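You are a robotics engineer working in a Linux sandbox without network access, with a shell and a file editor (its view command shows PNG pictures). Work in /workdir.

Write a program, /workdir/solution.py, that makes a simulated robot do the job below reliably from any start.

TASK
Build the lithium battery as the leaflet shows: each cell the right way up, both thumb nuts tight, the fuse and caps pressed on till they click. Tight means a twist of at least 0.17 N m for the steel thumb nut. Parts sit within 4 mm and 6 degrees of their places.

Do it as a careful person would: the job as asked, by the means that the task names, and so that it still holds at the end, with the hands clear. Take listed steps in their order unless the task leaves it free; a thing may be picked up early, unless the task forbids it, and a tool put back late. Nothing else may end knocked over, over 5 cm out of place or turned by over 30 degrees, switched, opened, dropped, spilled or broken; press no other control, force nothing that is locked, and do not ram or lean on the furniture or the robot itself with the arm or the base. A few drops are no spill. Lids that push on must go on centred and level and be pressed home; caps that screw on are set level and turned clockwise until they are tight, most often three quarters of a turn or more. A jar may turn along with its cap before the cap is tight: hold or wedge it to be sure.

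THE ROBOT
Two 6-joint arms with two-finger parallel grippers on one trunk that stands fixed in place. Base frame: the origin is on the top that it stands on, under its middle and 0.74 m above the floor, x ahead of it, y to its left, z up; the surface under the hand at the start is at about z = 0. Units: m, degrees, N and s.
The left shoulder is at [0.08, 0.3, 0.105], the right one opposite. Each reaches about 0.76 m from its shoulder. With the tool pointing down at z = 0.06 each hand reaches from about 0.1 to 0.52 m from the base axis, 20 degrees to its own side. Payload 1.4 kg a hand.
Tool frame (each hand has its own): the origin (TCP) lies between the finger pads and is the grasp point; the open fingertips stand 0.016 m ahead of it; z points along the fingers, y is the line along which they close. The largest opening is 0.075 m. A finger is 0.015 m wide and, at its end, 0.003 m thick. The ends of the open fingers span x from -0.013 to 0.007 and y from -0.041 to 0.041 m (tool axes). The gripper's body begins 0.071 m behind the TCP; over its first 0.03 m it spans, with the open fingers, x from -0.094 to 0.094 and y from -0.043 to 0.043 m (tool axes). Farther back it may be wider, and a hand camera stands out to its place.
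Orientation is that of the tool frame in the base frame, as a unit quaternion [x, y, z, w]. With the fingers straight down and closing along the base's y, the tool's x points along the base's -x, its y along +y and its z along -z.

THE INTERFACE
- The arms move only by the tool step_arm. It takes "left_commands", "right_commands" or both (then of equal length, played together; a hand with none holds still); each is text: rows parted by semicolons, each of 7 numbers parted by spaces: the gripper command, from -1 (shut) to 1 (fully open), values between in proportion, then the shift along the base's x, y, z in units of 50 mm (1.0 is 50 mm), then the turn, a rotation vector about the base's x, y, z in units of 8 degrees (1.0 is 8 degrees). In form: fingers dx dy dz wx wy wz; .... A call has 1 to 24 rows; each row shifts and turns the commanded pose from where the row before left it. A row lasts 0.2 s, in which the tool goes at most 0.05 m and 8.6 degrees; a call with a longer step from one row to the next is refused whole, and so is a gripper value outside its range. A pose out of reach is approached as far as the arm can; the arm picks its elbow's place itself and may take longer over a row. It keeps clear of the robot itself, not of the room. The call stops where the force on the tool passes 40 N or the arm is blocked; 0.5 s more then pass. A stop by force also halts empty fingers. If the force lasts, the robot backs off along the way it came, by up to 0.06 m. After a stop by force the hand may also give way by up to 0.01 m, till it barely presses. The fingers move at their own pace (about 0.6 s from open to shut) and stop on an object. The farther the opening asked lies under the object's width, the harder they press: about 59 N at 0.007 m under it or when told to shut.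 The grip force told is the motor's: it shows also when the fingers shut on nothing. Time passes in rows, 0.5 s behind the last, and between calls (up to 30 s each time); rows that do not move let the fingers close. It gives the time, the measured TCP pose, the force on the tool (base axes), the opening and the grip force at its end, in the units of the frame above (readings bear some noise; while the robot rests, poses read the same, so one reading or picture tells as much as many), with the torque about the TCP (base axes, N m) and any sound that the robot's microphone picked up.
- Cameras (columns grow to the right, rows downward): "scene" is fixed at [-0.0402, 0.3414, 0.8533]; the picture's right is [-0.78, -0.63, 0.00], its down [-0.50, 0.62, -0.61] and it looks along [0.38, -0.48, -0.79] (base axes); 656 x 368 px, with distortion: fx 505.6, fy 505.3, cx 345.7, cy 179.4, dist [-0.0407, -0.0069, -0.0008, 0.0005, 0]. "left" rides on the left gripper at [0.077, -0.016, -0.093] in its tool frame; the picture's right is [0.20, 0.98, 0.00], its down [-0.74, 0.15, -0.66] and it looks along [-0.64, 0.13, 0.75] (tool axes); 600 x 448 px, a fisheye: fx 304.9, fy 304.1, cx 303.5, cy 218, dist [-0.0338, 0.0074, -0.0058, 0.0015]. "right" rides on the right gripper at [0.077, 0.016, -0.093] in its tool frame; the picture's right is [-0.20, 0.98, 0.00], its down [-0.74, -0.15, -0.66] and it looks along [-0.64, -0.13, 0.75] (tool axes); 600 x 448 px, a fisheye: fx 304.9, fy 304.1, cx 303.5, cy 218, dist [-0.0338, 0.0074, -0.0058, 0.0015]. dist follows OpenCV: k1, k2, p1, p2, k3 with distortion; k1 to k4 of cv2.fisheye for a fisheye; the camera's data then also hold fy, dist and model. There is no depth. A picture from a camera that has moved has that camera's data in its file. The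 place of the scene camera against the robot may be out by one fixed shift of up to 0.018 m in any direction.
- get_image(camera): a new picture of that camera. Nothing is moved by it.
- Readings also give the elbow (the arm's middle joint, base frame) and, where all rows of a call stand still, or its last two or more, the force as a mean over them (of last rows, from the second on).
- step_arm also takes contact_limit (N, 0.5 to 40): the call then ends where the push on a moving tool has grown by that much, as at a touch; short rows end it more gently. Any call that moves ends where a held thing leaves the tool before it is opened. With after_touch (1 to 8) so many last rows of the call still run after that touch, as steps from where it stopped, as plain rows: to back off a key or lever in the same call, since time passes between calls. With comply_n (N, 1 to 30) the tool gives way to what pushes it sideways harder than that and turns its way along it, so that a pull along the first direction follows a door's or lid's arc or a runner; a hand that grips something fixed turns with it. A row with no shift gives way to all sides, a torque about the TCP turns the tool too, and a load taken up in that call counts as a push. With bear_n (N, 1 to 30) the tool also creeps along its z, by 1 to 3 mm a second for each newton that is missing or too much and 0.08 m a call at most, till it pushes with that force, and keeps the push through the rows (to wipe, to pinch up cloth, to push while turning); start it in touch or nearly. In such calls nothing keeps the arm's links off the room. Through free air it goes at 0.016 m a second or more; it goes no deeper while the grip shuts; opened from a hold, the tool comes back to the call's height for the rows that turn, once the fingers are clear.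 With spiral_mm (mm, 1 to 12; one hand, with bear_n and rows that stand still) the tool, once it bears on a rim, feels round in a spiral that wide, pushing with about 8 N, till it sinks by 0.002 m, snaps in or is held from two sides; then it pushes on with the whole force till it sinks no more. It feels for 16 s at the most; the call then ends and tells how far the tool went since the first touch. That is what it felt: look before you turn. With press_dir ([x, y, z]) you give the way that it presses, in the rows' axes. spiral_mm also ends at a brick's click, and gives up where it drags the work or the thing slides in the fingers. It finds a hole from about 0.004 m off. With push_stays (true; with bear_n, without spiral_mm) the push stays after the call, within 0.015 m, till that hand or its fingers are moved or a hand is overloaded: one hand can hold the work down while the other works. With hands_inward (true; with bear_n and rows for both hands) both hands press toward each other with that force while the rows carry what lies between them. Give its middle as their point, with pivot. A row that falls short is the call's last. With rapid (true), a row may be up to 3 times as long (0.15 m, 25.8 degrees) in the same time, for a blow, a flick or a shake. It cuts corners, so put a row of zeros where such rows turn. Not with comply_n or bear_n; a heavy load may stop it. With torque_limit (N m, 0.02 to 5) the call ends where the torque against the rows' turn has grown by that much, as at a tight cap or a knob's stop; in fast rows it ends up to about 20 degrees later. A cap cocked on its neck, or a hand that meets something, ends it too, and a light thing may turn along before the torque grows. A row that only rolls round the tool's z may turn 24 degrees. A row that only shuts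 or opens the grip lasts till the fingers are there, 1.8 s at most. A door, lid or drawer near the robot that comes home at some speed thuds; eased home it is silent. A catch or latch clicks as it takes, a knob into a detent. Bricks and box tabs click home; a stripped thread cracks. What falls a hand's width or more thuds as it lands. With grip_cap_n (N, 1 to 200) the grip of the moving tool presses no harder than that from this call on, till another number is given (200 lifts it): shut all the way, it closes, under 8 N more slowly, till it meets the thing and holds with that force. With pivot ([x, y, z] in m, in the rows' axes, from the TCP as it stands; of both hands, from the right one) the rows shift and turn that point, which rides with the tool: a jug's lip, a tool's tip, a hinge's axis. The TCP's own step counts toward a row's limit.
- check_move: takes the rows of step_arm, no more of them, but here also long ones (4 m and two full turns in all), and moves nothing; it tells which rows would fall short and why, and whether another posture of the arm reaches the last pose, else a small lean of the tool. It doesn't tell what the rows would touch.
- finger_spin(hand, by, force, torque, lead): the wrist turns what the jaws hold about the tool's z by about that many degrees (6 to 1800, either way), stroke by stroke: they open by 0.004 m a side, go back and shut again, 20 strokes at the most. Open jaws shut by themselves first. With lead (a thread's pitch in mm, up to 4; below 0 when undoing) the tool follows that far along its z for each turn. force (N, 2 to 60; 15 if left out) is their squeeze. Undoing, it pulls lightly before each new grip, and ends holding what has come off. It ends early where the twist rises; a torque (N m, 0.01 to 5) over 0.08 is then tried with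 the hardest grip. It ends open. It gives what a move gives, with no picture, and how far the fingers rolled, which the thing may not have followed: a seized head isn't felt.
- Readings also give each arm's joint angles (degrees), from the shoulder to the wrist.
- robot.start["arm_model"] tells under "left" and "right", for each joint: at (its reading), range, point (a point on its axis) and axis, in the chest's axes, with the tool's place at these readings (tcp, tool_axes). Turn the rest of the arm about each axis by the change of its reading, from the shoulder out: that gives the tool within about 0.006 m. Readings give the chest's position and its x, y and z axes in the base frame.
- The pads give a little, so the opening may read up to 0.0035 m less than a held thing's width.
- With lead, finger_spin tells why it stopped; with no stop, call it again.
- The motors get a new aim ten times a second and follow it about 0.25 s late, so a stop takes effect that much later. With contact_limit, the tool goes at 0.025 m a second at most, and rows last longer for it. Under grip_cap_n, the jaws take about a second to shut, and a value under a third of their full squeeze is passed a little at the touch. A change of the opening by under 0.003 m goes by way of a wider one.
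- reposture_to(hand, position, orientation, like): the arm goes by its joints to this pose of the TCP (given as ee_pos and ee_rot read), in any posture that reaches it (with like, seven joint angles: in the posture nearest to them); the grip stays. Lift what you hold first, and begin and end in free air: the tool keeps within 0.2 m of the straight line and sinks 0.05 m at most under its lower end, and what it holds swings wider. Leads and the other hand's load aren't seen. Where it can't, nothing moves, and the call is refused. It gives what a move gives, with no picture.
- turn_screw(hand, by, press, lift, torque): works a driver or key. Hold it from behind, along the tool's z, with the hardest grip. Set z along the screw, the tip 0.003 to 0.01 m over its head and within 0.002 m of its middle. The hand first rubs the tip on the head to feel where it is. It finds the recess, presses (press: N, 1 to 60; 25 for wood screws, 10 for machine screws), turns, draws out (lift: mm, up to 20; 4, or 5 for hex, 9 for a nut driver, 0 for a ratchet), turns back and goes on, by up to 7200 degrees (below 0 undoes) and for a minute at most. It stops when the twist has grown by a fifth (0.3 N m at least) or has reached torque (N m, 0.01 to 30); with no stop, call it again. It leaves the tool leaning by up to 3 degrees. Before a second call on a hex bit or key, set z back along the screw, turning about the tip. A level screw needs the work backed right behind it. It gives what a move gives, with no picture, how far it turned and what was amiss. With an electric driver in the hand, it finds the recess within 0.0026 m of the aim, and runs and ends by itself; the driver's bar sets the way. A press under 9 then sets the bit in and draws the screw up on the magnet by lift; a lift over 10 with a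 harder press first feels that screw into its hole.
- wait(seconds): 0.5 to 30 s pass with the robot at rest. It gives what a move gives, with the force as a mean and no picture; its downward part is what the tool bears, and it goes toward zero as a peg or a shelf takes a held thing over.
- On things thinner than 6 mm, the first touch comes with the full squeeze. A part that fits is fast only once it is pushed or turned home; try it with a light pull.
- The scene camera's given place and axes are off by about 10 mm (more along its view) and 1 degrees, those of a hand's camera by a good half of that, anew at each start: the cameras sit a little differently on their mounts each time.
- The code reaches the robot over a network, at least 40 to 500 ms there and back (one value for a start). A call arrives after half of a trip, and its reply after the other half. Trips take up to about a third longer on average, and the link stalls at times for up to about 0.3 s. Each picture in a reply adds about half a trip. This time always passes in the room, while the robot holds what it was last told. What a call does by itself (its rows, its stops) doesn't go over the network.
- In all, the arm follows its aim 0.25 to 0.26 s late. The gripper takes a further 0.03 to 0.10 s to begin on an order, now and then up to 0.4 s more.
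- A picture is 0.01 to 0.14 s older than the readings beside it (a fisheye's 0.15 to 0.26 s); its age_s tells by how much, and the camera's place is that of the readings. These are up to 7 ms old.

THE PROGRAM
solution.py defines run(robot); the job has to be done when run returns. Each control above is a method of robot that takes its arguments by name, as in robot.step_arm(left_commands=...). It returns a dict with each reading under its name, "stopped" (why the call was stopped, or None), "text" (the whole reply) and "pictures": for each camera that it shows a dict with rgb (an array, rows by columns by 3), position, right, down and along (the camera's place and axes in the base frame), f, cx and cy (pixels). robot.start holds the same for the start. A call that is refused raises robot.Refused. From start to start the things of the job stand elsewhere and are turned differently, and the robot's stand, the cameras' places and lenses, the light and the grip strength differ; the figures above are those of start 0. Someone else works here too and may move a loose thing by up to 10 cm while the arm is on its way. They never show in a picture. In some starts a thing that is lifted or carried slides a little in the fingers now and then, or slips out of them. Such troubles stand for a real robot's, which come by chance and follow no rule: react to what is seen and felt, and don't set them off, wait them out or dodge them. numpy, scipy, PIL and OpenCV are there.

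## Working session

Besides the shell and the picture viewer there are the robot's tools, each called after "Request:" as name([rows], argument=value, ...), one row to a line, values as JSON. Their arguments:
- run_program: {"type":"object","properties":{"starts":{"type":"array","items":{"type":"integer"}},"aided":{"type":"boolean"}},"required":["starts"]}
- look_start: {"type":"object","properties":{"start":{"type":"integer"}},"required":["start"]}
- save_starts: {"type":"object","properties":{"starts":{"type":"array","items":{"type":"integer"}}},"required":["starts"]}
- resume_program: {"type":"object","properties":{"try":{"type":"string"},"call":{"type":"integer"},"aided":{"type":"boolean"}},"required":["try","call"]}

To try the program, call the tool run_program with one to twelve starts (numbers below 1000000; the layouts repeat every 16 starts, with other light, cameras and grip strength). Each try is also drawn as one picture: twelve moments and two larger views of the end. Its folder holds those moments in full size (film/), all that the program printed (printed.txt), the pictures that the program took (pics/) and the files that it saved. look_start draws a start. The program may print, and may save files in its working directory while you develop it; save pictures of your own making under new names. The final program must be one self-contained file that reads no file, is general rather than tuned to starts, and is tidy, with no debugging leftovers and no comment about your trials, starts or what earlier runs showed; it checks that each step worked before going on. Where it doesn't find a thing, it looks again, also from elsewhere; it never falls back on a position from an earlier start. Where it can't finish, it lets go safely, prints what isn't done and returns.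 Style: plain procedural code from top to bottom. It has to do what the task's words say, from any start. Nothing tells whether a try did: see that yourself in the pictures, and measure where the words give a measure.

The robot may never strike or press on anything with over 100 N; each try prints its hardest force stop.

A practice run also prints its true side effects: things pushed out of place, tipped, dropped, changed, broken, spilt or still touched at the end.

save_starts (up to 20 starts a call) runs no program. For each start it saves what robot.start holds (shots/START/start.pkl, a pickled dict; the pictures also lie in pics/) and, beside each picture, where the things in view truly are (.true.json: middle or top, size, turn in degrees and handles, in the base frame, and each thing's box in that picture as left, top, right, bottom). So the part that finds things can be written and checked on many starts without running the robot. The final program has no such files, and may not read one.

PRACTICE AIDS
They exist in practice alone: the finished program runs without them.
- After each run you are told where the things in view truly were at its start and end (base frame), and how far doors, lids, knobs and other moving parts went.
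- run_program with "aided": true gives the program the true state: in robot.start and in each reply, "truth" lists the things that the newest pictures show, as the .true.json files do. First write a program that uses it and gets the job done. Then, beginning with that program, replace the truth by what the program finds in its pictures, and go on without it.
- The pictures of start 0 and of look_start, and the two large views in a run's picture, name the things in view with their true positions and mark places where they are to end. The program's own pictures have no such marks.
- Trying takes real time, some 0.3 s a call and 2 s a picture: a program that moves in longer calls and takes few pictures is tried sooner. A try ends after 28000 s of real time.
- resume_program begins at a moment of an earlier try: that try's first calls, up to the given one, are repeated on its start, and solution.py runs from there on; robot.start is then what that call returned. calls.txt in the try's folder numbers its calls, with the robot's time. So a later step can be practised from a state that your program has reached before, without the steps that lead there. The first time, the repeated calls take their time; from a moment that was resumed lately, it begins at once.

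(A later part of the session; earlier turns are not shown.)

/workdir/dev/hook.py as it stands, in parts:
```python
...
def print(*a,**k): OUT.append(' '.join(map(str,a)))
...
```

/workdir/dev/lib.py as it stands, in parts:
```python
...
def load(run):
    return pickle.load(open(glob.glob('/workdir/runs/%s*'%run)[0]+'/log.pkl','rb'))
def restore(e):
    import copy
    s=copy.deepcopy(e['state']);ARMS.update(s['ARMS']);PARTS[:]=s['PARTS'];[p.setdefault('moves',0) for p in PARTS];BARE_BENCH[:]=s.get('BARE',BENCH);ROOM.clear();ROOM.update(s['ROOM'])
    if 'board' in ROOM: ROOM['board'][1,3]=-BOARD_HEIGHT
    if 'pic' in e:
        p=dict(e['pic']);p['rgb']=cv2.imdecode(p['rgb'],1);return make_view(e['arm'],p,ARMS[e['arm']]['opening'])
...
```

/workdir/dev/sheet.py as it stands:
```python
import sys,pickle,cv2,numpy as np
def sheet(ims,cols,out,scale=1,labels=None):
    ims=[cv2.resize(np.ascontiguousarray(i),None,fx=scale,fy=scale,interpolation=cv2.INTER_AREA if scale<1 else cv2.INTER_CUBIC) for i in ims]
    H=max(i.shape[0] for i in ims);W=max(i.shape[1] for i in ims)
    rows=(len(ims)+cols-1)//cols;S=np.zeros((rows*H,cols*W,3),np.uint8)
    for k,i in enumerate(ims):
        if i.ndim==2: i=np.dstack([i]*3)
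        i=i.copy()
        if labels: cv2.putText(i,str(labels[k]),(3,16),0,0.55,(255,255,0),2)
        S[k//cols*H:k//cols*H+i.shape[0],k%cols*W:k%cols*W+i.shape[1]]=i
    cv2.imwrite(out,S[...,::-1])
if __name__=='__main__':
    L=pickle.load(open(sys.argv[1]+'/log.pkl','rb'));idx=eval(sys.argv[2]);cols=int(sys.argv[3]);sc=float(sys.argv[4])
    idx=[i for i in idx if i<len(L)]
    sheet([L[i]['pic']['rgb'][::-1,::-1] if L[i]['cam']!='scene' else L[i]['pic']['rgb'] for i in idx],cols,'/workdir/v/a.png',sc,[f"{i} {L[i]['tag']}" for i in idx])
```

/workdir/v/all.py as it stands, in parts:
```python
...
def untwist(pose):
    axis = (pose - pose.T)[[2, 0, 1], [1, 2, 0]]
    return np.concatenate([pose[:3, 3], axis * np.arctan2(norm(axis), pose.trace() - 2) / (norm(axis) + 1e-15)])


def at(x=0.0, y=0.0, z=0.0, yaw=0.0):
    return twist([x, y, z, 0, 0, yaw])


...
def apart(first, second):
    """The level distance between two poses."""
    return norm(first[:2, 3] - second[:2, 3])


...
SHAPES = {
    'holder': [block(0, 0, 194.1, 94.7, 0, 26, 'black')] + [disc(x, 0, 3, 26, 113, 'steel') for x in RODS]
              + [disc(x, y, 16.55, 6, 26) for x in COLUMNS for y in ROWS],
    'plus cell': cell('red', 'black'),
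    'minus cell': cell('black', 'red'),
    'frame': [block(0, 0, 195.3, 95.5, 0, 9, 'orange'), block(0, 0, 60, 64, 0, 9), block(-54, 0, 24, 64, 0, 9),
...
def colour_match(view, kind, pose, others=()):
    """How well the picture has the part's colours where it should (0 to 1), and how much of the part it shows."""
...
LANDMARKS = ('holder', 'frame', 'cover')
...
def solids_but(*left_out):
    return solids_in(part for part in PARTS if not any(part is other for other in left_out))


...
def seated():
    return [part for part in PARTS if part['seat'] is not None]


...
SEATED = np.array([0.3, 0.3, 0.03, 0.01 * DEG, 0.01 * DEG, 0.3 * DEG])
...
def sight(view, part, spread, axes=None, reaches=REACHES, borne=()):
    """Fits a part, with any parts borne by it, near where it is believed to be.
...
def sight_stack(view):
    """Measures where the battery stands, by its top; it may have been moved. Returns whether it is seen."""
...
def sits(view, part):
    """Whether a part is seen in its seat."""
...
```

```bash
cd /workdir; cat src/3_vision.py
```

```text
# ---------------------------------------------------------------- pictures

# Hues as (log red / green, log blue / green) against the bench's wood, which evens out the light.
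HUES = (('bench', 0, 0), ('bench', 0.08, -0.15), ('bench', -0.08, 0.12), ('grey', -0.42, 0.78), ('grey', -0.28, 0.48),
        ('teal', -1.3, 0.62), ('teal', -2.2, 0.72), ('green', -1.2, -0.05), ('green', -2.1, -0.3),
        ('red', 0.8, 0.6), ('red', 1.3, 0.15), ('red', 2.1, 0.3), ('orange', 0.32, -0.22), ('orange', 0.7, -0.8),
        ('orange', 0.95, -1.8), ('yellow', -0.05, -0.8), ('yellow', 0.1, -1.9))
HUE_STEPS = np.arange(-3, 3, 0.04)
HUE_CHART = np.array([COLOURS.index(hue[0]) for hue in HUES], np.uint8)[
    np.argmin([np.hypot(HUE_STEPS[:, None] - red, HUE_STEPS - blue) for _, red, blue in HUES], axis=0)]
# How well a seen colour fits an expected one: sheen makes black and teal look grey, and steel mirrors the bench.
ALSO_SEEN_AS = {('black', 'grey'): 0.45, ('grey', 'black'): 0.3, ('steel', 'grey'): 1, ('steel', 'black'): 0.4,
                ('steel', 'bench'): 0.45, ('teal', 'grey'): 0.35, ('teal', 'black'): 0.3}
LIKENESS = np.array([[ALSO_SEEN_AS.get((wanted, seen), wanted == seen) for seen in COLOURS] for wanted in COLOURS],
                    np.float32)
BENCH = (80, 560), (-640, 360)


def project(view, points):
    """The pixels at which points of the base frame are seen."""
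    local = carry(inv(view['tool'] @ view['mount']), points)
    radius = np.hypot(local[..., 0], local[..., 1]) + 1e-9
    angle = np.arctan2(radius, local[..., 2])
    bent = angle * np.polyval([*view['dist'][::-1], 1], np.minimum(angle, 1.3) ** 2)
    return local[..., :2] * (bent / radius)[..., None] * view['focal'] + view['centre']


def points_at(view, pixels, depth):
    """The points, at this depth before the camera, that are seen at these pixels."""
    flat = cv2.fisheye.undistortPoints(((pixels - view['centre']) / view['focal'])[:, None],
                                       np.eye(3), np.array(view['dist']))
    return carry(view['tool'] @ view['mount'], depth * np.c_[flat[:, 0], np.ones(len(flat))])


def eye_of(view):
    return (view['tool'] @ view['mount'])[:3, 3]


def in_picture(view, pixels):
    size = view['light'].shape[1::-1]
    framed = np.all((pixels > 4) & (pixels < np.subtract(size, 5)), axis=-1)
    return framed & (norm(pixels - view['centre'], axis=-1) < 298)


def in_sight(view, points, grown=1.0):
    """Which points lie in the picture and not behind the hand."""
    hand = hand_solids(view['tool'], view['opening'])[:-2]
    return in_picture(view, project(view, points)) & ~hidden(hand, eye_of(view), points, grown)


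def sample(image, pixels, mode=cv2.INTER_LINEAR):
    return cv2.remap(image, np.atleast_2d(pixels[..., 0]).astype(np.float32),
                     np.atleast_2d(pixels[..., 1]).astype(np.float32), mode, borderMode=cv2.BORDER_REPLICATE)


def make_view(arm, picture, opening):
    given = np.eye(4)
    given[:3] = np.array([picture['right'], picture['down'], picture['along'],
                          np.multiply(picture['position'], 1000)]).T
    joints = inverse(arm, given @ inv(GIVEN_MOUNT[arm]))
    light = cv2.GaussianBlur((picture['rgb'].astype(np.float32) / 255 + 0.01) ** 2.2, (0, 0), 0.6)
    return {'arm': arm, 'joints': joints, 'tool': tool_at(arm, joints), 'mount': ARMS[arm]['mount'],
            'opening': opening, 'light': light, 'dist': picture['dist'],
            'focal': np.array([picture['f'], picture['fy']]), 'centre': np.array([picture['cx'], picture['cy']])}


def colours_of(view):
    """The picture as numbers of COLOURS."""
    if 'colours' not in view:
        points = level_grid(np.arange(*BENCH[0], 6), np.arange(*BENCH[1], 6), 0).reshape(-1, 3)
        seen = np.log(sample(view['light'], project(view, points[in_sight(view, points, 5)]))[0])
        warm = seen[(np.abs(seen[:, 0] - seen[:, 1] - 0.46) < 0.35) & (np.abs(seen[:, 2] - seen[:, 1] + 0.77) < 0.3)]
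        if len(warm) > 100:
            ARMS[view['arm']]['wood'] = np.exp(np.median(warm, axis=0))
        logs = np.log(view['light'] / ARMS[view['arm']]['wood'] + [0.007, 0.01, 0.022])
        steps = np.clip((logs[..., ::2] - logs[..., 1:2] + 3) / 0.04, 0, len(HUE_STEPS) - 1).astype(int)
        colours = HUE_CHART[steps[..., 0], steps[..., 1]]
        dark = np.where(colours == COLOURS.index('grey'), logs[..., 1] < -0.9, logs.max(axis=2) < -2.3)
        colours[dark] = COLOURS.index('black')
        view['colours'] = colours * open_pixels(view)
    return view['colours']


def open_pixels(view):
    """Which pixels show the room rather than the hand or the lens's rim."""
    height, width = view['light'].shape[:2]
    pixels = level_grid(np.arange(1.5, width, 4), np.arange(1.5, height, 4), 0)[..., :2].reshape(-1, 2)
    coarse = in_sight(view, points_at(view, pixels, 200), 1.5).reshape(width // 4, height // 4).T
    return coarse.repeat(4, axis=0).repeat(4, axis=1)


def colours_at(view, points):
    return sample(colours_of(view), project(view, points), cv2.INTER_NEAREST)


# ---------------------------------------------------------------- fitting shapes to edges

def nearest_edges(view, pixels, normals, reach):
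    """How far along its normal the likeliest edge lies from each pixel, and how clear it is (0 to 1)."""
    if not len(pixels):
        return np.zeros((2, 0))
    steps = np.arange(-reach - 1, reach + 1.01, 0.25)
    across = pixels[:, None] + steps[:, None] * normals[:, None]
    along = normals[:, None, ::-1] * [-1, 1]
    profile = sum(sample(view['light'], across + k * along, cv2.INTER_CUBIC) for k in (-1, 0, 1)) / 3
    slope = norm(profile[:, 4:] - profile[:, :-4], axis=2)
    contrast = slope * 0.4 / np.sqrt(np.maximum(profile[:, 2:-2].mean(axis=2), 0) + 0.01)
    peaks = (slope[:, 1:-1] >= slope[:, :-2]) & (slope[:, 1:-1] > slope[:, 2:])
    merit = peaks * np.minimum(contrast, 0.05 + 0.2 * contrast)[:, 1:-1] * np.exp(-(steps[3:-3] / reach) ** 2)
    rows, best = np.arange(len(pixels)), merit.argmax(axis=1) + 1
    before, peak, after = (slope[rows, best + k] for k in (-1, 0, 1))
    offsets = steps[best + 2] + 0.25 * np.clip(0.5 * (before - after) / (before - 2 * peak + after - 1e-9), -1, 1)
    return offsets, np.clip(contrast[rows, best] / 0.03 - 0.25, 0, 1) * (merit.max(axis=1) > 0)


def visible_edges(view, kind, pose, others, riders=()):
    """The edges, in its own frame, that are seen of a shape and of the parts (kind, pose on it) that it bears."""
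    if kind == 'fingers':
        return FINGER_EDGES
    eye, edges, solids = eye_of(view), [], []
    for piece, within in [(kind, np.eye(4)), *riders]:
        own = np.vstack([EDGES[piece], upright_edges(SHAPES[piece], carry(inv(pose @ within), eye))])
        edges.append(np.hstack([carry(within, own[:, :3]), own[:, 3:] @ within[:3, :3].T]))
        solids += solids_of(piece, within)
    edges = np.vstack(edges)
    edges = edges[~hidden(solids, carry(inv(pose), eye), edges[:, :3], -0.4)]
    points = carry(pose, edges[:, :3])
    return edges[in_sight(view, points) & ~hidden(others, eye, points, 0.8)]


def in_pixels(view, pose, edges):
    """Where the edges of a shape in this pose are seen, and their normals there."""
    pixels = project(view, carry(pose, edges[:, :3]))
    tangents = project(view, carry(pose, edges[:, :3] + 0.1 * edges[:, 3:])) - pixels
    return pixels, tangents[:, ::-1] * [1, -1] / (norm(tangents, axis=1)[:, None] + 1e-9)


def found_edges(offsets, clear):
    return np.sqrt(clear) * np.exp(-(offsets / 0.8) ** 2)


def fit(view, kind, pose, spread, others=(), reaches=(7, 4, 2.5, 1.5), axes=None, riders=()):
    """Moves a shape onto the picture's edges, by about the spread (along and about its own or the given axes).

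    Returns the pose, the share of its visible edges that the picture shows, and their number.
    """
    axes = pose if axes is None else axes
    change, stiffness, within = np.zeros(6), 1 / np.square(spread), inv(axes) @ pose
    for reach in reaches:
        now = axes @ twist(change) @ within
        edges = visible_edges(view, kind, now, others, riders)
        if len(edges) < 10:
            return pose, 0.0, 0
        pixels, normals = in_pixels(view, now, edges)
        offsets, clear = nearest_edges(view, pixels, normals, reach)
        nudged = np.array([carry(axes @ twist(change + 1e-4 * unit) @ within, edges[:, :3]) for unit in np.eye(6)])
        slopes = ((project(view, nudged) - pixels) * normals).sum(axis=2) / 1e-4
        step = np.zeros(6)
        for width in np.array([1.0, 0.5, 0.3, 0.2, 0.2]) * reach:
            weighted = slopes * clear / (1 + ((offsets - step @ slopes) / width) ** 2) ** 2 / 0.5 ** 2
            step = np.linalg.solve(weighted @ slopes.T + np.diag(stiffness), weighted @ offsets - stiffness * change)
        change += step
    return axes @ twist(change) @ within, found_edges(offsets - step @ slopes, clear).mean(), len(edges)


def agreement(view, kind, pose, others):
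    """How well a part's edges and the picture's edges round about account for each other (0 to 1)."""
    if 'ridges' not in view:
        ridges = cv2.Canny(np.uint8(250 * np.sqrt(view['light'])), 45, 90, L2gradient=True) * open_pixels(view)
        view['ridges'] = np.argwhere(ridges)[:, ::-1]
    edges = visible_edges(view, kind, pose, others)
    if len(edges) < 10:
        return 0.0
    pixels, normals = in_pixels(view, pose, edges)
    middle, spacing = pixels.mean(axis=0), 1 + 2.5 * view['focal'][0] / norm(eye_of(view) - pose[:3, 3])
    ridges = view['ridges'][norm(view['ridges'] - middle, axis=1) < 1.5 * norm(pixels - middle, axis=1).max()]
    if len(ridges) < 10:
        return 0.0
    offsets = ridges[~hidden(others, eye_of(view), points_at(view, ridges, 600), 2), None] - pixels
    own = (np.abs((offsets * normals).sum(axis=2)) < 1.3) & (norm(offsets, axis=2) < spacing)
    crowding = (norm(pixels[:, None] - pixels, axis=2) < spacing).sum(axis=1)
    support = np.average(found_edges(*nearest_edges(view, pixels, normals, 1.5)), weights=1 / crowding)
    return np.sqrt(support * own.any(axis=1).sum() / (len(own) + 5))


def colour_match(view, kind, pose, others=()):
    """How well the picture has the part's colours where it should (0 to 1), and how much of the part it shows."""
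    points, inner, colours = (values[::1 + len(values) // 500] for values in SKINS[kind])
    facing = ~hidden(SOLIDS[kind], carry(inv(pose), eye_of(view)), points, -0.4)
    points, colours = carry(pose, inner[facing]), colours[facing]
    seen = colours_at(view, points)[0]
    shown = (seen > 0) & ~hidden(others, eye_of(view), points, 0)
    if shown.sum() < 10:
        return 0.0, 0.0
    counts = np.bincount(colours[shown])
    matches = np.bincount(colours[shown], LIKENESS[colours, seen][shown]) / np.maximum(counts, 1)
    return np.exp(np.average(np.log(0.1 + 0.9 * matches), weights=np.sqrt(counts))), shown.mean()


# ---------------------------------------------------------------- finding parts

def evidence(views, prism, xs, ys, height):
    """Maps from -1 to 1: that a place lies on the prism's top, and that it lies beside the prism."""
    likeness = LIKENESS[COLOURS.index(prism[7])]
    on, beside, count = np.zeros((3, len(xs), len(ys)), np.float32)
    for view in views:
        top, bottom = (colours_at(view, level_grid(xs, ys, height + z)) for z in (prism[6], prism[5]))
        weight = (top > 0) / (1 + np.hypot(xs[:, None] - eye_of(view)[0], ys - eye_of(view)[1]) / 150) ** 2
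        on += weight * (2 * likeness[top] - 1)
        beside += weight * np.where((likeness[top] == 1) & (likeness[bottom] == 1), -1, 1)
        count += weight
    return on / (count + 0.01), beside / (count + 0.01)


def guesses(views, kind, area, count, height=0):
    """The likeliest poses of a part that stands at this height, by the colours of its tops."""
    shape = SHAPES[kind]
    size = np.hypot(*shape[0][3:5]) / 2 + 6
    step = 1.2 + size / 30
    edge = int(size / step)
    xs, ys = (np.arange(low - size, high + size, step) for low, high in area)
    offsets = step * np.arange(-edge, edge + 1)
    yaws = np.arange(0, PERIOD[kind] + 1e-6, 2.5 * step / size)
    scores, total = np.zeros((len(yaws), len(xs), len(ys)), np.float32), 0
    for prism in shape:
        if not prism[7] or prism[3] < size / 2 - 7 or not on_top(shape, prism, level_grid(offsets, offsets, 0)).any():
            continue
        on, beside = evidence(views, prism, xs, ys, height)
        total += prism[3]
        for score, yaw in zip(scores, yaws):
            local = carry(turn(z=-yaw), level_grid(offsets, offsets, 0))
            top, outside = on_top(shape, prism, local), gap(prism, local)
            ring = (outside > 1) & (outside < 3 + 2 * step)
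            for hole in (other for other in shape if not other[7] and other[5] == 0):
                ring |= (gap(hole, local) < -1) & (outside < 0)
            score += prism[3] * (cv2.filter2D(on, -1, top / max(top.sum(), 1))
                                 + cv2.filter2D(beside, -1, ring / ring.sum()))
    best = scores.max(axis=0)[edge:-edge, edge:-edge] / total
    peaks = np.argwhere((best >= cv2.dilate(best, np.ones((7, 7)))) & (best > 0.7))
    return [at(xs[i], ys[j], height, yaws[scores[:, i, j].argmax()])
            for i, j in peaks[np.argsort(-best[tuple(peaks.T)])][:count] + edge]


def around(pose, radius):
    return [(centre - radius, centre + radius) for centre in pose[:2, 3]]
```

```bash
cd /workdir; export OMP_NUM_THREADS=1; cat > dev/t_sits.py <<'E'
# supports of sits() over all 'leave' pictures
exec(open('/workdir/dev/lib.py').read())
import collections
res=collections.defaultdict(list)
for d in sorted(glob.glob('/workdir/runs/%s_start*'%sys.argv[1])):
    L=load(os.path.basename(d))
    for i,e in enumerate(L):
        if 'pic' in e and e['tag']=='leave':
            v=restore(e)
            cand=[p for p in seated() if p['kind']!='holder']
            p=min(cand,key=lambda p:apart(p['pose']@at(z=SHAPES[p['kind']][0][6]),v['tool'])+abs(p['pose'][2,3]+SHAPES[p['kind']][0][6]-v['tool'][2,3]+35)*0.3)
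            if 'cell' in p['kind'] or p['kind'] in LANDMARKS: continue
            ok=sight_stack(v)
            pose,support,n=sight(v,p,SEATED*[1,1,30,1,1,1])
            m,sh=colour_match(v,p['kind'],p['pose'],solids_but(p))
            res[p['kind']].append((d[-3:],ok,round(support,2),round(norm(untwist(inv(p['pose'])@pose)[:3]),1),round(m,2),round(sh,2)))
for k,r in res.items():
    print(k)
    for x in r: print('   ',*x)
E
python3 dev/t_sits.py 047 2>&1 | tail -120
```

```text
black link
    114 True 0.45 0.5 0.81 1.0
    116 True 0.65 0.4 0.72 0.81
    121 True 0.46 0.9 0.79 0.92
nut
    114 True 0.62 0.7 0.83 1.0
    114 True 0.48 1.3 0.92 0.95
    115 True 0.53 1.4 0.91 1.0
    115 True 0.48 1.1 0.78 1.0
    116 True 0.53 0.3 0.69 1.0
    116 True 0.56 0.2 0.98 1.0
    117 True 0.56 1.0 0.79 0.99
    117 True 0.55 0.9 0.87 1.0
    119 True 0.64 1.1 0.95 1.0
    119 True 0.65 0.2 0.99 1.0
    120 True 0.58 0.8 0.95 1.0
    120 True 0.65 0.7 0.9 1.0
    121 True 0.47 0.8 0.68 1.0
    121 True 0.48 1.2 0.86 1.0
    122 True 0.54 0.7 0.96 1.0
    122 True 0.58 0.7 0.98 1.0
    123 True 0.6 1.3 0.78 1.0
    123 True 0.54 0.5 1.0 1.0
    124 True 0.6 0.8 0.97 1.0
    124 True 0.55 0.7 1.0 1.0
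    125 True 0.45 1.0 0.95 1.0
    125 True 0.61 1.1 0.98 1.0
fuse
    114 True 0.75 0.3 0.88 0.84
    115 True 0.67 0.3 0.86 0.83
    116 True 0.8 0.6 0.68 0.84
    117 True 0.74 0.3 0.9 0.77
    119 True 0.78 0.3 0.76 0.78
    120 True 0.77 0.3 0.73 0.8
    121 True 0.7 0.2 0.87 0.83
    122 True 0.59 0.4 0.89 0.83
    123 True 0.8 0.4 0.88 0.84
    124 True 0.79 0.3 0.91 0.82
    125 True 0.63 0.3 0.89 0.83
red cap
    114 True 0.37 0.9 1.0 1.0
    115 True 0.58 0.8 0.9 1.0
    116 True 0.77 0.2 0.82 1.0
    117 True 0.55 0.7 1.0 0.95
    119 True 0.36 1.0 1.0 1.0
    120 True 0.65 0.7 0.86 1.0
    121 True 0.61 1.0 1.0 1.0
    122 True 0.39 1.4 0.97 0.87
    123 True 0.62 1.1 1.0 1.0
    124 True 0.63 1.9 0.99 1.0
    125 True 0.41 0.9 1.0 1.0
black cap
    114 True 0.6 1.2 0.98 1.0
    115 True 0.62 1.9 1.0 1.0
    116 True 0.42 0.7 1.0 1.0
    117 True 0.49 1.7 1.0 1.0
    119 True 0.59 0.2 1.0 1.0
    120 True 0.3 0.3 1.0 1.0
    121 True 0.29 1.7 1.0 0.99
    122 True 0.42 1.3 1.0 1.0
    123 True 0.27 0.8 1.0 1.0
    124 True 0.36 0.2 1.0 0.86
    125 True 0.38 0.8 1.0 1.0
red link
    116 True 0.45 0.3 0.8 0.93
    117 True 0.5 0.5 0.82 0.92
    119 True 0.68 1.3 0.72 0.92
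    120 True 0.63 1.0 0.7 0.93
    121 True 0.55 0.8 0.83 1.0
    123 True 0.67 1.4 0.89 0.95
    124 True 0.6 0.8 0.74 0.79
    125 True 0.59 1.0 0.74 0.92
```

```bash
cd /workdir; W=170 dev/lg.sh 047_start118 45 v; cat src/8_survey.py | sed -n 1,75p
```

```text
  enter True @423
      off [ 0.6  0.6 -0.4  0.2  0.1  0.1] F [0.5 0.1 2.1] @425
    height_over -0.3 [ 0.6  0.6 -0.4  0.2  0.1  0.1] @425
  push_home True @425
  leave True @429
# begin red link call 429 pic 154 t 1240 cpu 179
  reach_for True @444
  pick True red link left c0.92 tilt10 w12.9 [-1.   0.3 -1.2 -0.  -0.9  0.7] @447
  set_down True @457
  reach_for True @467
  pick True red link right c0.92 tilt-8 w12.5 [-0.4 -0.6 -0.9  0.1 -0.2 -0.5] @470
# put red link call 470 pic 165 t 1305 cpu 186
      off [-4.  -2.7 76.8  2.   0.9 -0.2] F [-0.8 -0.7 -1.9] @472
  gauge True [  2.8 -12.4  26.7] @476
      off [ 2.1 -0.2 18.8 -0.2 -0.   0.2] F [-1.1 -0.4 -0.2] @478
  approach True @478
      off [-0.3 -2.1  8.7 -0.4 -0.4  0. ] F [0.3 0.  0.5] @481
      off [-1.5 -1.8  9.6 -0.4  0.   0.3] F [ 0.3  0.9 -0.9] @483
      off [-0.7  0.2 12.2 -0.   0.1 -0.1] F [ 0.6  0.4 -0.9] @485
      off [ 0.5 -0.7  4.9 -0.5  0.1 -0.4] F [1.1 0.4 0. ] @487
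    height_over 5.1 [ 0.5 -0.7  4.9 -0.5  0.1 -0.4] @487
  enter True @487
      off [ 0.7 -0.1  0.1  0.1  0.2 -0.2] F [-2.6 -0.9  1.9] @489
    height_over 0.1 [ 0.7 -0.1  0.1  0.1  0.2 -0.2] @489
  push_home True @489
  leave True @493
# begin black link call 493 pic 174 t 1360 cpu 187
  reach_for True @499
  STOP@501 stopped in row 11 (right hand): the held thing left the tool; the commanded pose is now the measured one
  pick False black link right c1.54 tilt-0 w0.1  @501
  forget black link(496,-212 lean0) free_hand @501
  free_hand None @502
  adopt black link(480,-242 lean98) @506
  adopt black link(479,-240 lean101) @508
  search True @508
  plan_rescue black link(479,-240 lean101) None @508
  plan_rescue black link(479,-240 lean101) None @508
  plan_rescue black link(479,-240 lean101) None @508
  plan_rescue black link(479,-240 lean101) None @508
  make_way None @508
A black link could not be put in.
  free_hand None @509
  free_hand None @510
Not done: links, cover, nuts, fuse, caps
# end call 511 pic 180 t 1479 cpu 261

# ---------------------------------------------------------------- looking round

GROUPS = (('cover', 'frame'), ('plus cell', 'minus cell'), ('wide link', 'red link', 'black link'),
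          ('fuse', 'red cap', 'nut', 'black cap'))
# Where to look from: (x, y from the holder, yaw in degrees).
STATIONS = {'right': ((330, 0, 0), (340, -140, -25), (200, -160, -25), (300, 30, -60), (330, -20, 70), (340, 140, 35),
                      (210, 190, 20), (160, 40, 0)),
            'left': ((330, 330, 0), (170, 300, -10), (340, 170, -30), (220, 120, -60), (300, 40, -20))}


def stations(arm, middle):
    """Places and turns for looking round a holder that stands at this y; the left arm stays within its reach."""
    return [(x, y + (max(middle, -200) if arm == 'left' else middle), yaw * DEG) for x, y, yaw in STATIONS[arm]]


def look(robot, arm):
    return make_view(arm, listen(robot.get_image(camera=arm))['pictures'][arm], ARMS[arm]['opening'])


def over(arm, x, y, yaw, height=178):
    """A pose for looking down, or None where the arm can't take one."""
    pose = leaned(arm, at(x, y, height, yaw) @ DOWN)
    return pose if pose is not None and -pose[2, 2] > np.cos(38 * DEG) and norm([x, y] - foot(arm)[:2]) > 150 else None


def park(robot, arm):
    """Draws an arm back to its own side."""
    pose = over(arm, 235, 300 * SIDE[arm] + (70 if arm == 'left' else -10), 0, 200)
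    return miss(tool_of(arm), pose) < 30 or travel(robot, arm, pose)


def take_turn(robot, arm):
    """Makes room for an arm."""
    return park(robot, 'left' if arm == 'right' else 'right')


def look_from(robot, arm, pose):
    """The view from a pose, between open fingers; None if the arm doesn't get there with room to spare."""
    if pose is None or clearance(arm, pose, OPEN, obstacles()) < 8 or not take_turn(robot, arm):
        return None
    if clearance(arm, tool_of(arm), OPEN, obstacles()) < 8:
        rise(robot, arm)
    ARMS[arm]['told opening'] = OPEN
    return look(robot, arm) if travel(robot, arm, pose) else None


def sight_layout(view):
    """The holder's pose as the camera sees it, told from all known parts together."""
    holder, *others = PARTS
    eye = at(*eye_of(view))
    points = np.vstack([carry(part['pose'], SKINS[part['kind']][1][::9]) for part in PARTS])
    colours = np.concatenate([SKINS[part['kind']][2][::9] for part in PARTS])
    turns = [eye @ turn(*angles) @ inv(eye) for angles in itertools.product(np.arange(-7, 8) * DEG, repeat=3)]
    best = max(turns, key=lambda turned: LIKENESS[colours, colours_at(view, carry(turned, points))[0]].sum())
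    pose, support, count = fit(view, 'holder', best @ holder['pose'], LOOSE, (), (14, 10, *REACHES), view['tool'],
                               riding(holder, others))
    return {'holder': inv(view['tool'] @ view['mount']) @ pose} if support > 0.42 and count > 200 else {}


def survey_view(robot, arm, x, y, yaw, views):
    """Looks from one place, if the arm gets there, and adds the view."""
    view = look_from(robot, arm, over(arm, x, y, yaw))
    if view is None:
        return
    mounts = [other['fitted mount'] for other in views if other['arm'] == arm and other['fitted mount'] is not None]
    view['fitted mount'] = fit_mount(view) if len(mounts) < 3 else None
    if view['fitted mount'] is not None and not mounts:
        ARMS[arm]['mount'] = view['mount'] = view['fitted mount']
    view['sightings'] = sight_landmarks(view, views) or (sight_layout(view) if PARTS else {})
    views.append(view)


def list_parts(views):
    """Finds all parts anew in the views of the calibrated arms. Returns whether it is clear how the holder stands."""
```

```bash
cd /workdir; cat src/7_plan.py
```

```text
# ---------------------------------------------------------------- room to move

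CRUISE = 138
# Points on the mast and on the arms' feet and shoulders.
POSTS = np.vstack([outline(disc(0, 0, 55, 0, 0), z)[:, :3] for z in range(0, 400, 10)]
                  + [outline(disc(*foot(arm)[:2], 42 if z < 65 else 58, 0, 0), z)[:, :3]
                     for arm in SIDE for z in range(5, 160, 10)])
# For each arm, the space that the other one takes while it is parked.
OTHER_ARM = {'left': prism_faces(block(130, -330, 500, 210, 170, 700)),
             'right': prism_faces(block(130, 350, 500, 210, 170, 700))}
WRIST_MOTOR = block(-54, 0, 108, 64, -32, 32)
MOTOR_SOLID = prism_faces(WRIST_MOTOR)
BODY_CORNERS = np.vstack([corners(prism, z) for prism in (PALM, CAMERA, WRIST_BODY) for z in prism[5:7]])


def obstacles(*left_out):
    """Points on everything that stands on the bench."""
    return np.vstack([POSTS] + [carry(part['pose'], SKINS[part['kind']][0]) for part in PARTS
                                if not any(part is other for other in left_out)])


def extremes(tool, opening, load=None):
    """The corners of the hand and of its load, which is a kind of part with its pose in the hand."""
    tips = [(x, side * (opening / 2 + thick), z) for z, *ends, thick in FINGER[:3] for x in ends for side in (-1, 1)]
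    return carry(tool, np.vstack([tips, BODY_CORNERS] + ([carry(load[1], HULLS[load[0]])] if load else [])))


def distance(solids, points):
    """About how far the nearest point lies outside the solids."""
    return min([99] + [(points @ planes[:, :3].T + planes[:, 3]).max(axis=1).min(initial=99) for planes in solids])


def clearance(arm, tool, opening, points, load=None):
    """The least distance, up to 15 mm, from elbow, wrist, hand and load to these points and to the room."""
    swing, shoulder, *_, roll = inverse(arm, tool)
    wrist = tool @ at(-CRANK, 0, -HAND, -roll)
    elbow = foot(arm) + [0, np.sin(swing) * (20 + UPPER_ARM * np.sin(shoulder)) - 50, 200]
    outer = np.vstack([extremes(tool, opening, load), carry(wrist, corners(WRIST_MOTOR, 0))])
    near = points[np.all((points > outer.min(axis=0) - 15) & (points < outer.max(axis=0) + 15), axis=1)]
    solids = hand_solids(tool, opening) + [MOTOR_SOLID @ inv(wrist)]
    if load:
        solids += solids_of(load[0], tool @ load[1])
    return min(15, distance(solids, near), distance([*ROOM.values(), OTHER_ARM[arm]], np.vstack([outer, elbow])),
               carry(tool, BODY_CORNERS)[:, 2].min())


def leaned(arm, pose):
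    """The pose with the fingers leaning outward just so far that the arm reaches it; None if it can't."""
    out = pose[:2, 3] - foot(arm)[:2]
    axis = np.array([out[1], -out[0], 0]) / norm(out)
    for angle in np.arange(0, 51, 2.5) * DEG:
        tilted = pose.copy()
        tilted[:3, :3] = turn(*axis * angle)[:3, :3] @ pose[:3, :3]
        if leeway(joints_for(arm, tilted)) > 3 * DEG:
            return tilted
    return None


def outward(arm, points, radius):
    """The level shift that brings the nearest of these points so far from the arm's foot."""
    offsets = points[:, :2] - foot(arm)[:2]
    nearest = offsets[norm(offsets, axis=1).argmin()]
    return nearest * max(0, radius / norm(nearest) - 1)


def column(arm, pose, opening, load=None):
    """Poses up from this one until hand and load are above all parts; close to the shoulder they swerve outward."""
    early = outward(arm, carry(pose @ load[1], SKINS[load[0]][0]), 100) if load else np.zeros(2)
    late, poses = outward(arm, pose[None, :2, 3] + early, 170), [pose]
    while poses[-1] is not None and extremes(poses[-1], opening, load)[:, 2].min() < CRUISE:
        swerve = early * min(1, (len(poses) - 1) / 2) + late * np.clip((len(poses) - 3) / 4, 0, 1)
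        poses.append(leaned(arm, at(*swerve, 15 * len(poses)) @ pose))
    return None if poses[-1] is None else poses


def sweep(stops):
    """Joint readings on the way through a list of them, without the first."""
    return [joints for start, end in zip(stops, stops[1:])
            for joints in np.linspace(start, end, int(np.abs(end - start).max() / (4 * DEG)) + 2)[1:]]


def routes(arm, goal, opening, load):
    """Ways to a pose, the plainest first: straight; up, across and down; the same with the arm drawn in."""
    start = tool_of(arm)
    if miss(start, goal) < 60:
        yield [joints_for(arm, pose) for pose in straight(start, goal)]
    up, down = ([joints_for(arm, pose) for pose in column(arm, end, opening, load) or [end]] for end in (start, goal))
    for radius, height in ((None, None), (280, 230), (220, 280)):
        stops = [up[-1], down[-1]]
        if radius:
            hub = joints_for(arm, leaned(arm, at(*foot(arm)[:2], height) @ at(x=radius) @ DOWN))
            swing = np.clip((up[-1][0] + down[-1][0]) / 2, *sorted([-15 * DEG * SIDE[arm], -60 * DEG * SIDE[arm]]))
            stops[1:1] = [np.r_[turned, hub[1:5], end[5]] for turned, end in (
                (up[-1][0], up[-1]), (swing, up[-1]), (swing, down[-1]), (down[-1][0], down[-1]))]
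        yield up[1:] + up[-1:] + sweep(stops) + down[::-1]


def travel(robot, arm, goal):
    """Brings the tool to a pose in free air, clear of everything. Returns whether it got there."""
    if goal is None:
        return False
    held = ARMS[arm]['held']
    load, points = held and (held['kind'], held['in hand']), obstacles(held)
    opening = max(ARMS[arm]['opening'], ARMS[arm]['told opening'])
    here, there = (clearance(arm, end, opening, points, load) for end in (tool_of(arm), goal))
    if there < -3:
        return False
    wanted, tried = min(9, here - 1, there - 1), []
    for path in routes(arm, goal, opening, load):
        tried.append((min(clearance(arm, tool_at(arm, joints), opening, points, load) for joints in path), path))
        if tried[-1][0] >= wanted:
            break
    room, path = max(tried, key=lambda entry: entry[0])
    if room <= min(0, wanted):
        return False
    return not follow(robot, arm, path + path[-1:])['stopped'] and miss(tool_of(arm), goal) < 20


# ---------------------------------------------------------------- choosing a grasp
# A grip is (x, y, turns, width, height of the fingertips, top of what they hold, cost).

QUARTERS, ALL_ROUND = np.arange(4) * np.pi / 2, np.arange(24) * np.pi / 12
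ALONG_Y, ALONG_X = QUARTERS[::2], QUARTERS[1::2]
GRIPS = {
    'plus cell': [(0, 0, [0], 32, 46, 70, 0), (0, 0, [0], 32, 56, 70, 0.3)],
    'frame': [(x, 0, ALONG_X, 12, 1.5, 9, 0) for x in (-36, 36)]
             + [(0, y, ALONG_Y, 15.8, 1.5, 9, 0.1) for y in (-40, 40)],
    'red link': [(0, -12, ALL_ROUND, 14, 12, 25, 0),
                 (0, 0, ALONG_X, 22, -3, 5.4, 0.2), (0, 0, ALONG_Y, 62, -3, 5.4, 0.8)],
    'wide link': [(0, 0, ALONG_Y, 16, 6.5, 17, 0), (0, 0, ALONG_X, 28, 6.5, 17, 0.1)],
    'cover': [(0, 24, ALONG_Y, 12, 18, 31, 0), (0, 24, ALONG_X, 52, 18, 31, 0.6),
              (0, -20, ALONG_Y, 22.6, 16, 22.6, 0.5), (0, -20, ALONG_X, 27.7, 16, 22.6, 0.5)],
    'nut': [(0, 0, [0], 23.6, 4.5, 17, 0)],
    'fuse': [(0, 0, ALONG_Y, 17, 13.5, 26, 0), (0, 0, ALONG_X, 22, 13.5, 26, 0)],
    'red cap': [(0, 0, [0], 21, 4, 18, 0)],
}
GRIPS.update({'minus cell': GRIPS['plus cell'], 'black link': GRIPS['red link'], 'black cap': GRIPS['red cap']})
TILTS = np.array([0, 8, -10, 16, -20, 24, -28, 32, -38, 40, -48, 50, -60]) * DEG
# A fallen part is held aslant, so that the hand clears the bench both before and after it is turned back.
SLANTS = np.arange(-180, 180, 5) * DEG
PICK_ROOM, RELEASE_ROOM = 13, 6
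LEAST_ACCESS, GOOD = 0.415, 1.15
# What has gone wrong is avoided from then on: each entry is a kind of part, an arm and a grasp.
FAILED = []


@functools.cache
def grasps_of(kind, fallen=False):
    """Ways to hold a part, the best first: the tool's pose in the part's frame, the width held and a cost."""
    grasps = []
    for x, y, turns, width, tips, top, cost in GRIPS[kind]:
        half = (top - tips) / 2
        if fallen:
            stances = [(tips + half, slant, depth, 0.4 / depth) for slant in SLANTS for depth in (6, 2)]
        else:
            stances = [(tips + half * np.cos(tilt) + 7 * np.sin(abs(tilt)), tilt, half, 2 * tilt ** 2)
                       for tilt in TILTS]
        for (height, tilt, depth, effort), yaw in itertools.product(stances, turns):
            tool = at(x, y, height, yaw) @ turn(y=-tilt) @ DOWN @ at(z=depth - 16)
            if distance(hand_solids(tool, width + RELEASE_ROOM), SKINS[kind][0]) > 1:
                grasps.append((tool, width, cost + effort))
    return sorted(grasps, key=lambda entry: entry[2])


def alike(kind, *poses):
    """The poses in which a part looks as in one of these."""
    turns = [at(yaw=yaw) for yaw in (np.arange(0, 6.2, PERIOD[kind]) if PERIOD[kind] else ALL_ROUND)]
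    return (np.reshape(poses, (-1, 1, 4, 4)) @ turns).reshape(-1, 4, 4)


def holdable(kind, poses, grasp, width):
    """Those of a part's poses in which a hand that holds it so stays off the bench and closes about level."""
    hand, own = ((poses[:, 2, :3] @ points.T).min(axis=1)
                 for points in (extremes(grasp, width + PICK_ROOM), HULLS[kind]))
    return poses[((hand > own + 0.7) | (hand + poses[:, 2, 3] > 10)) & (np.abs(poses[:, 2, :3] @ grasp[:3, 1]) < 0.55)]


def access(arm, kind, pose, grasp, opening, plumb, points, solids):
    """The cost of holding a part in this pose and of the way up from there; inf where it can't be done.

    The first stretch of that way, of the length plumb, is made without leaning.
    """
    tool, load = pose @ grasp, (kind, inv(grasp))
    slack = min(leeway(joints_for(arm, at(z=height) @ tool)) for height in (-3, plumb)) / DEG
    if slack < 3:
        return np.inf
    room = clearance(arm, tool, opening, points)
    poses = column(arm, tool, opening, load) if room > 1 else None
    if poses is None:
        return np.inf
    if distance(ROOM.values(), extremes(tool, opening, load)) < 8:
        plumb = np.inf
    for above in poses[1:]:
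        room = min(room, clearance(arm, above, opening, points, load if above[2, 3] > tool[2, 3] + plumb else None))
        if room < 1:
            return np.inf
    unseen = hidden(solids, (tool @ GIVEN_MOUNT[arm])[:3, 3], carry(tool, [[0, 0, 8]]), 0)[0]
    return 2 / min(room, 8) + 2 / min(slack, 12) + 0.3 * unseen + 2 * abs(tool[2, 1])


def pick_access(arm, kind, poses, grasp, width, others):
    """The least cost of taking a part in one of these poses, that pose, and the opening: less where it is tight."""
    for room, extra in ((PICK_ROOM, 0), (RELEASE_ROOM, 0.8)):
        costs = [access(arm, kind, pose, grasp, width + room, 20, *others) for pose in poses]
        if min(costs) < np.inf:
            break
    return min(costs) + extra, poses[np.argmin(costs)], width + room


def plan(part, goals, plumb):
    """The best way to bring a part into one of the goal poses, or None."""
    kind, others, best = part['kind'], (obstacles(part), solids_but(part)), {'cost': np.inf}
    stands, goals = alike(kind, part['pose']), alike(kind, *goals)
    for (grasp, width, cost), arm in itertools.product(grasps_of(kind, not upright(part['pose'])), SIDE):
        if cost + 2 * LEAST_ACCESS > best['cost']:
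            break
        starts, ends = holdable(kind, stands, grasp, width), holdable(kind, goals, grasp, width)
        if not len(starts) or not len(ends):
            continue
        cost += 0.6 * sum(entry[:2] == (kind, arm) and np.allclose(entry[2], grasp) for entry in FAILED)
        taking, start, opening = pick_access(arm, kind, starts, grasp, width, others)
        if cost + taking + LEAST_ACCESS < best['cost']:
            places = [access(arm, kind, pose, grasp, width + RELEASE_ROOM, plumb, *others) for pose in ends]
            if cost + taking + min(places) < best['cost']:
                best = {'cost': cost + taking + min(places), 'arm': arm, 'grasp': grasp, 'width': width,
                        'opening': opening, 'start': start, 'end': ends[np.argmin(places)]}
    return best if best['cost'] < np.inf else None


def free_places(part, rests, margin=32):
    """Clear places on the bench for a part that rests in these ways: between the arms, and before each of them."""
    points = obstacles(part)
    grid = level_grid(np.arange(140, 440, 20), np.arange(-440, 300, 20), 0).reshape(-1, 3)
    for ideal, rest in itertools.product(((240, 0, 0), (300, -230, 0), (300, 200, 0)), rests):
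        for spot in sorted(grid, key=lambda spot: norm(spot - ideal))[:120]:
            pose = at(*spot) @ rest
            if (distance(solids_of(part['kind'], pose), points) > margin
                    and distance(ROOM.values(), carry(pose, SKINS[part['kind']][0])) > 40):
                yield pose
                break


def rests_of(part, yaw):
    """Some ways in which a part can stand, turned about so."""
    return [at(yaw=yaw + turned * DEG) for turned in ((0, -60, 60) if PERIOD[part['kind']] else (0,))]


def plan_relay(part, rests, goals, plumb):
    """The way to a place on the bench from which a part is taken better, with the cost of the harder leg; or None."""
    best, stand = {'cost': np.inf}, part['pose']
    for pose in list(free_places(part, rests)):
        part['pose'] = pose
        second = plan(part, goals, plumb)
        part['pose'] = stand
        first = second and second['cost'] < best['cost'] and plan(part, [pose], 10)
        if first and max(second['cost'], first['cost'] - 0.6) < best['cost']:
            best = {**first, 'cost': max(second['cost'], first['cost'] - 0.6)}
        if best['cost'] < GOOD:
            break
    return best if best['cost'] < np.inf else None


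def plan_rescue(part):
    """The way to turn a fallen part back so far that it tips onto its foot, or from its head onto its side.

    Where it lies wrongly for that, the way to lay it down better; else None.
    """
    kind, up = part['kind'], part['pose'][2, :3]
    lean, side = np.arccos(np.clip(up[2], -1, 1)), np.arctan2(-up[1], -up[0]) if up[2] > -0.95 else np.pi / 2
    spots = [spot @ at(yaw=yaw) for spot in list(free_places(part, [at()], 55)) or free_places(part, [at()])
             for yaw in ALL_ROUND[::2]]
    for amount in (92, 80, 70):
        goals = [spot @ lying(kind, max(0, lean - amount * DEG), side) for spot in spots]
        way = plan(part, goals, 10)
        if way:
            return way
    return plan_relay(part, [at(yaw=yaw * DEG) @ lying(kind, lean, side) for yaw in (180, 120, -120)], goals, 10)


def hemmed_in(part, pose):
    """Whether the battery, once it has grown, would hinder taking a part from this pose."""
    kind, battery = part['kind'], level(part_of('holder')['pose']) @ at(z=-15 if is_link(part) else 0)
    others = carry(battery, SKINS['battery'][0]), solids_of('battery', battery)
    return distance(solids_of(kind, pose), others[0]) < 70 and not any(
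        cost + access(arm, kind, start, grasp, width + PICK_ROOM, 20, *others) < 0.9
        for grasp, width, cost in grasps_of(kind) for arm in SIDE
        for start in holdable(kind, alike(kind, pose), grasp, width))


def plan_aside(part):
    """The way to a roomy place on the bench, or None."""
    for margin in (60, 32):
        places = [pose for pose in free_places(part, rests_of(part, yaw_of(part['pose'])), margin)
                  if apart(pose, part['pose']) > 50 and not hemmed_in(part, pose)]
        way = places and plan(part, places, 10)
        if way:
            return way
    return None
```

```bash
cd /workdir; export OMP_NUM_THREADS=1; R=047 RAW=1 CROP=0,600,0,448 python3 dev/multi.py 2 0.5 118:499,504,506,508; cat dev/pl6.py; cat dev/f2.py; grep -n "black\|terminal" runs/047_start118/printed.txt | tail -5; ls runs/047_start118
```

```text
exec(open('/workdir/dev/lib.py').read())
r,c,kind=sys.argv[1].split(':');L=load(r);e=min(L,key=lambda e:abs(e['state']['calls']-int(c)));restore({'state':e['state']})
p=part_of(kind);pts=obstacles(p);so=solids_but(p);print(show(p['pose']),p['pose'][2,:3],{k:v.round(2) for k,v in ROOM.items() if k!='leaflet'})
R=int(sys.argv[2]) if sys.argv[2:] else 13
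from collections import Counter
C=Counter();best=[]
for g,w,cost in grasps_of(kind,not upright(p['pose'])):
  for arm in SIDE:
    for q in holdable(kind,alike(kind,p['pose']),g,w):
        tool=q@g
        sl=min(leeway(joints_for(arm,at(z=h)@tool)) for h in (-3,20))/DEG
        room=clearance(arm,tool,w+R,pts)
        a=access(arm,kind,q,g,w+R,20,pts,so)
        C[arm,sl>3,room>1,a<9]+=1
        best.append((min(sl-3,room-1),arm,round(sl,1),round(room,1),round(a,2),tool[:3,2].round(2),tool[:3,0].round(2),(joints_for(arm,tool)/DEG).round()))
print(C)
for b in sorted(best,key=lambda b:-b[0])[:8]: print(b[1:])
b=sorted(best,key=lambda b:-b[0])[0]
for g,w,cost in grasps_of(kind,not upright(p['pose'])):
    for q in holdable(kind,alike(kind,p['pose']),g,w):
        tool=q@g
        if np.allclose(tool[:3,2].round(2),b[5]):
            print([(o['kind'],round(distance(hand_solids(tool,w+R),carry(o['pose'],SKINS[o['kind']][0])),1)) for o in PARTS if o is not p],[round(distance([s],pts),1) for s in hand_solids(tool,w+R)]);sys.exit()
# planning of rescues from the survey states: layout kind lean side yaw...
exec(open('/workdir/dev/lib.py').read())
S=pickle.load(open('/workdir/v/states.pkl','rb'))
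def go(job):
    k,kind,lean,side,yaw=job
    restore({'state':S[k]})
    for a in ARMS.values(): a['held']=None
    order=['plus cell','minus cell','frame','wide link','red link','black link','cover','nut','fuse','red cap','black cap']
    gone=order[:order.index(kind)]*('cell' not in kind)
    PARTS[:]=[p for p in PARTS if p['kind'] not in gone]
    if 'cell' not in kind: PARTS.append({'kind':'battery','pose':part_of('holder')['pose'],'seat':at(),'moves':0})
    p=part_of(kind);p['pose']=at(*p['pose'][:2,3],0,yaw*DEG)@lying(kind,lean*DEG,side*DEG)
    t=time.time();w=plan_rescue(p)
    print('L%d'%k,kind,lean,side,'yaw',yaw,p['pose'][:2,3].round(),'->',w and '%s c%.2f lean %.0f tilt0 %.0f camz %.0f'%(w['arm'],w['cost'],np.arccos(np.clip(w['end'][2,2],-1,1))/DEG,np.arccos(-(w['start']@w['grasp'])[2,2])/DEG,(w['start']@w['grasp']@GIVEN_MOUNT['right'])[2,3]),'t%.0f'%(time.time()-t),flush=True)
if __name__=='__main__':
    from multiprocessing import Pool
    rng=np.random.default_rng(int(sys.argv[1]));J=[]
    for kind in ('plus cell','red link','nut','fuse','red cap'):
        for lean,side in FALLS[kind]:
            for _ in range(int(sys.argv[2])): J.append((int(rng.integers(16)),kind,lean,side,int(rng.integers(-180,180))))
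    Pool(2).map(go,J,1)
calls.txt
film
film.png
log.pkl
out.txt
pics
printed.txt
solution.py
```

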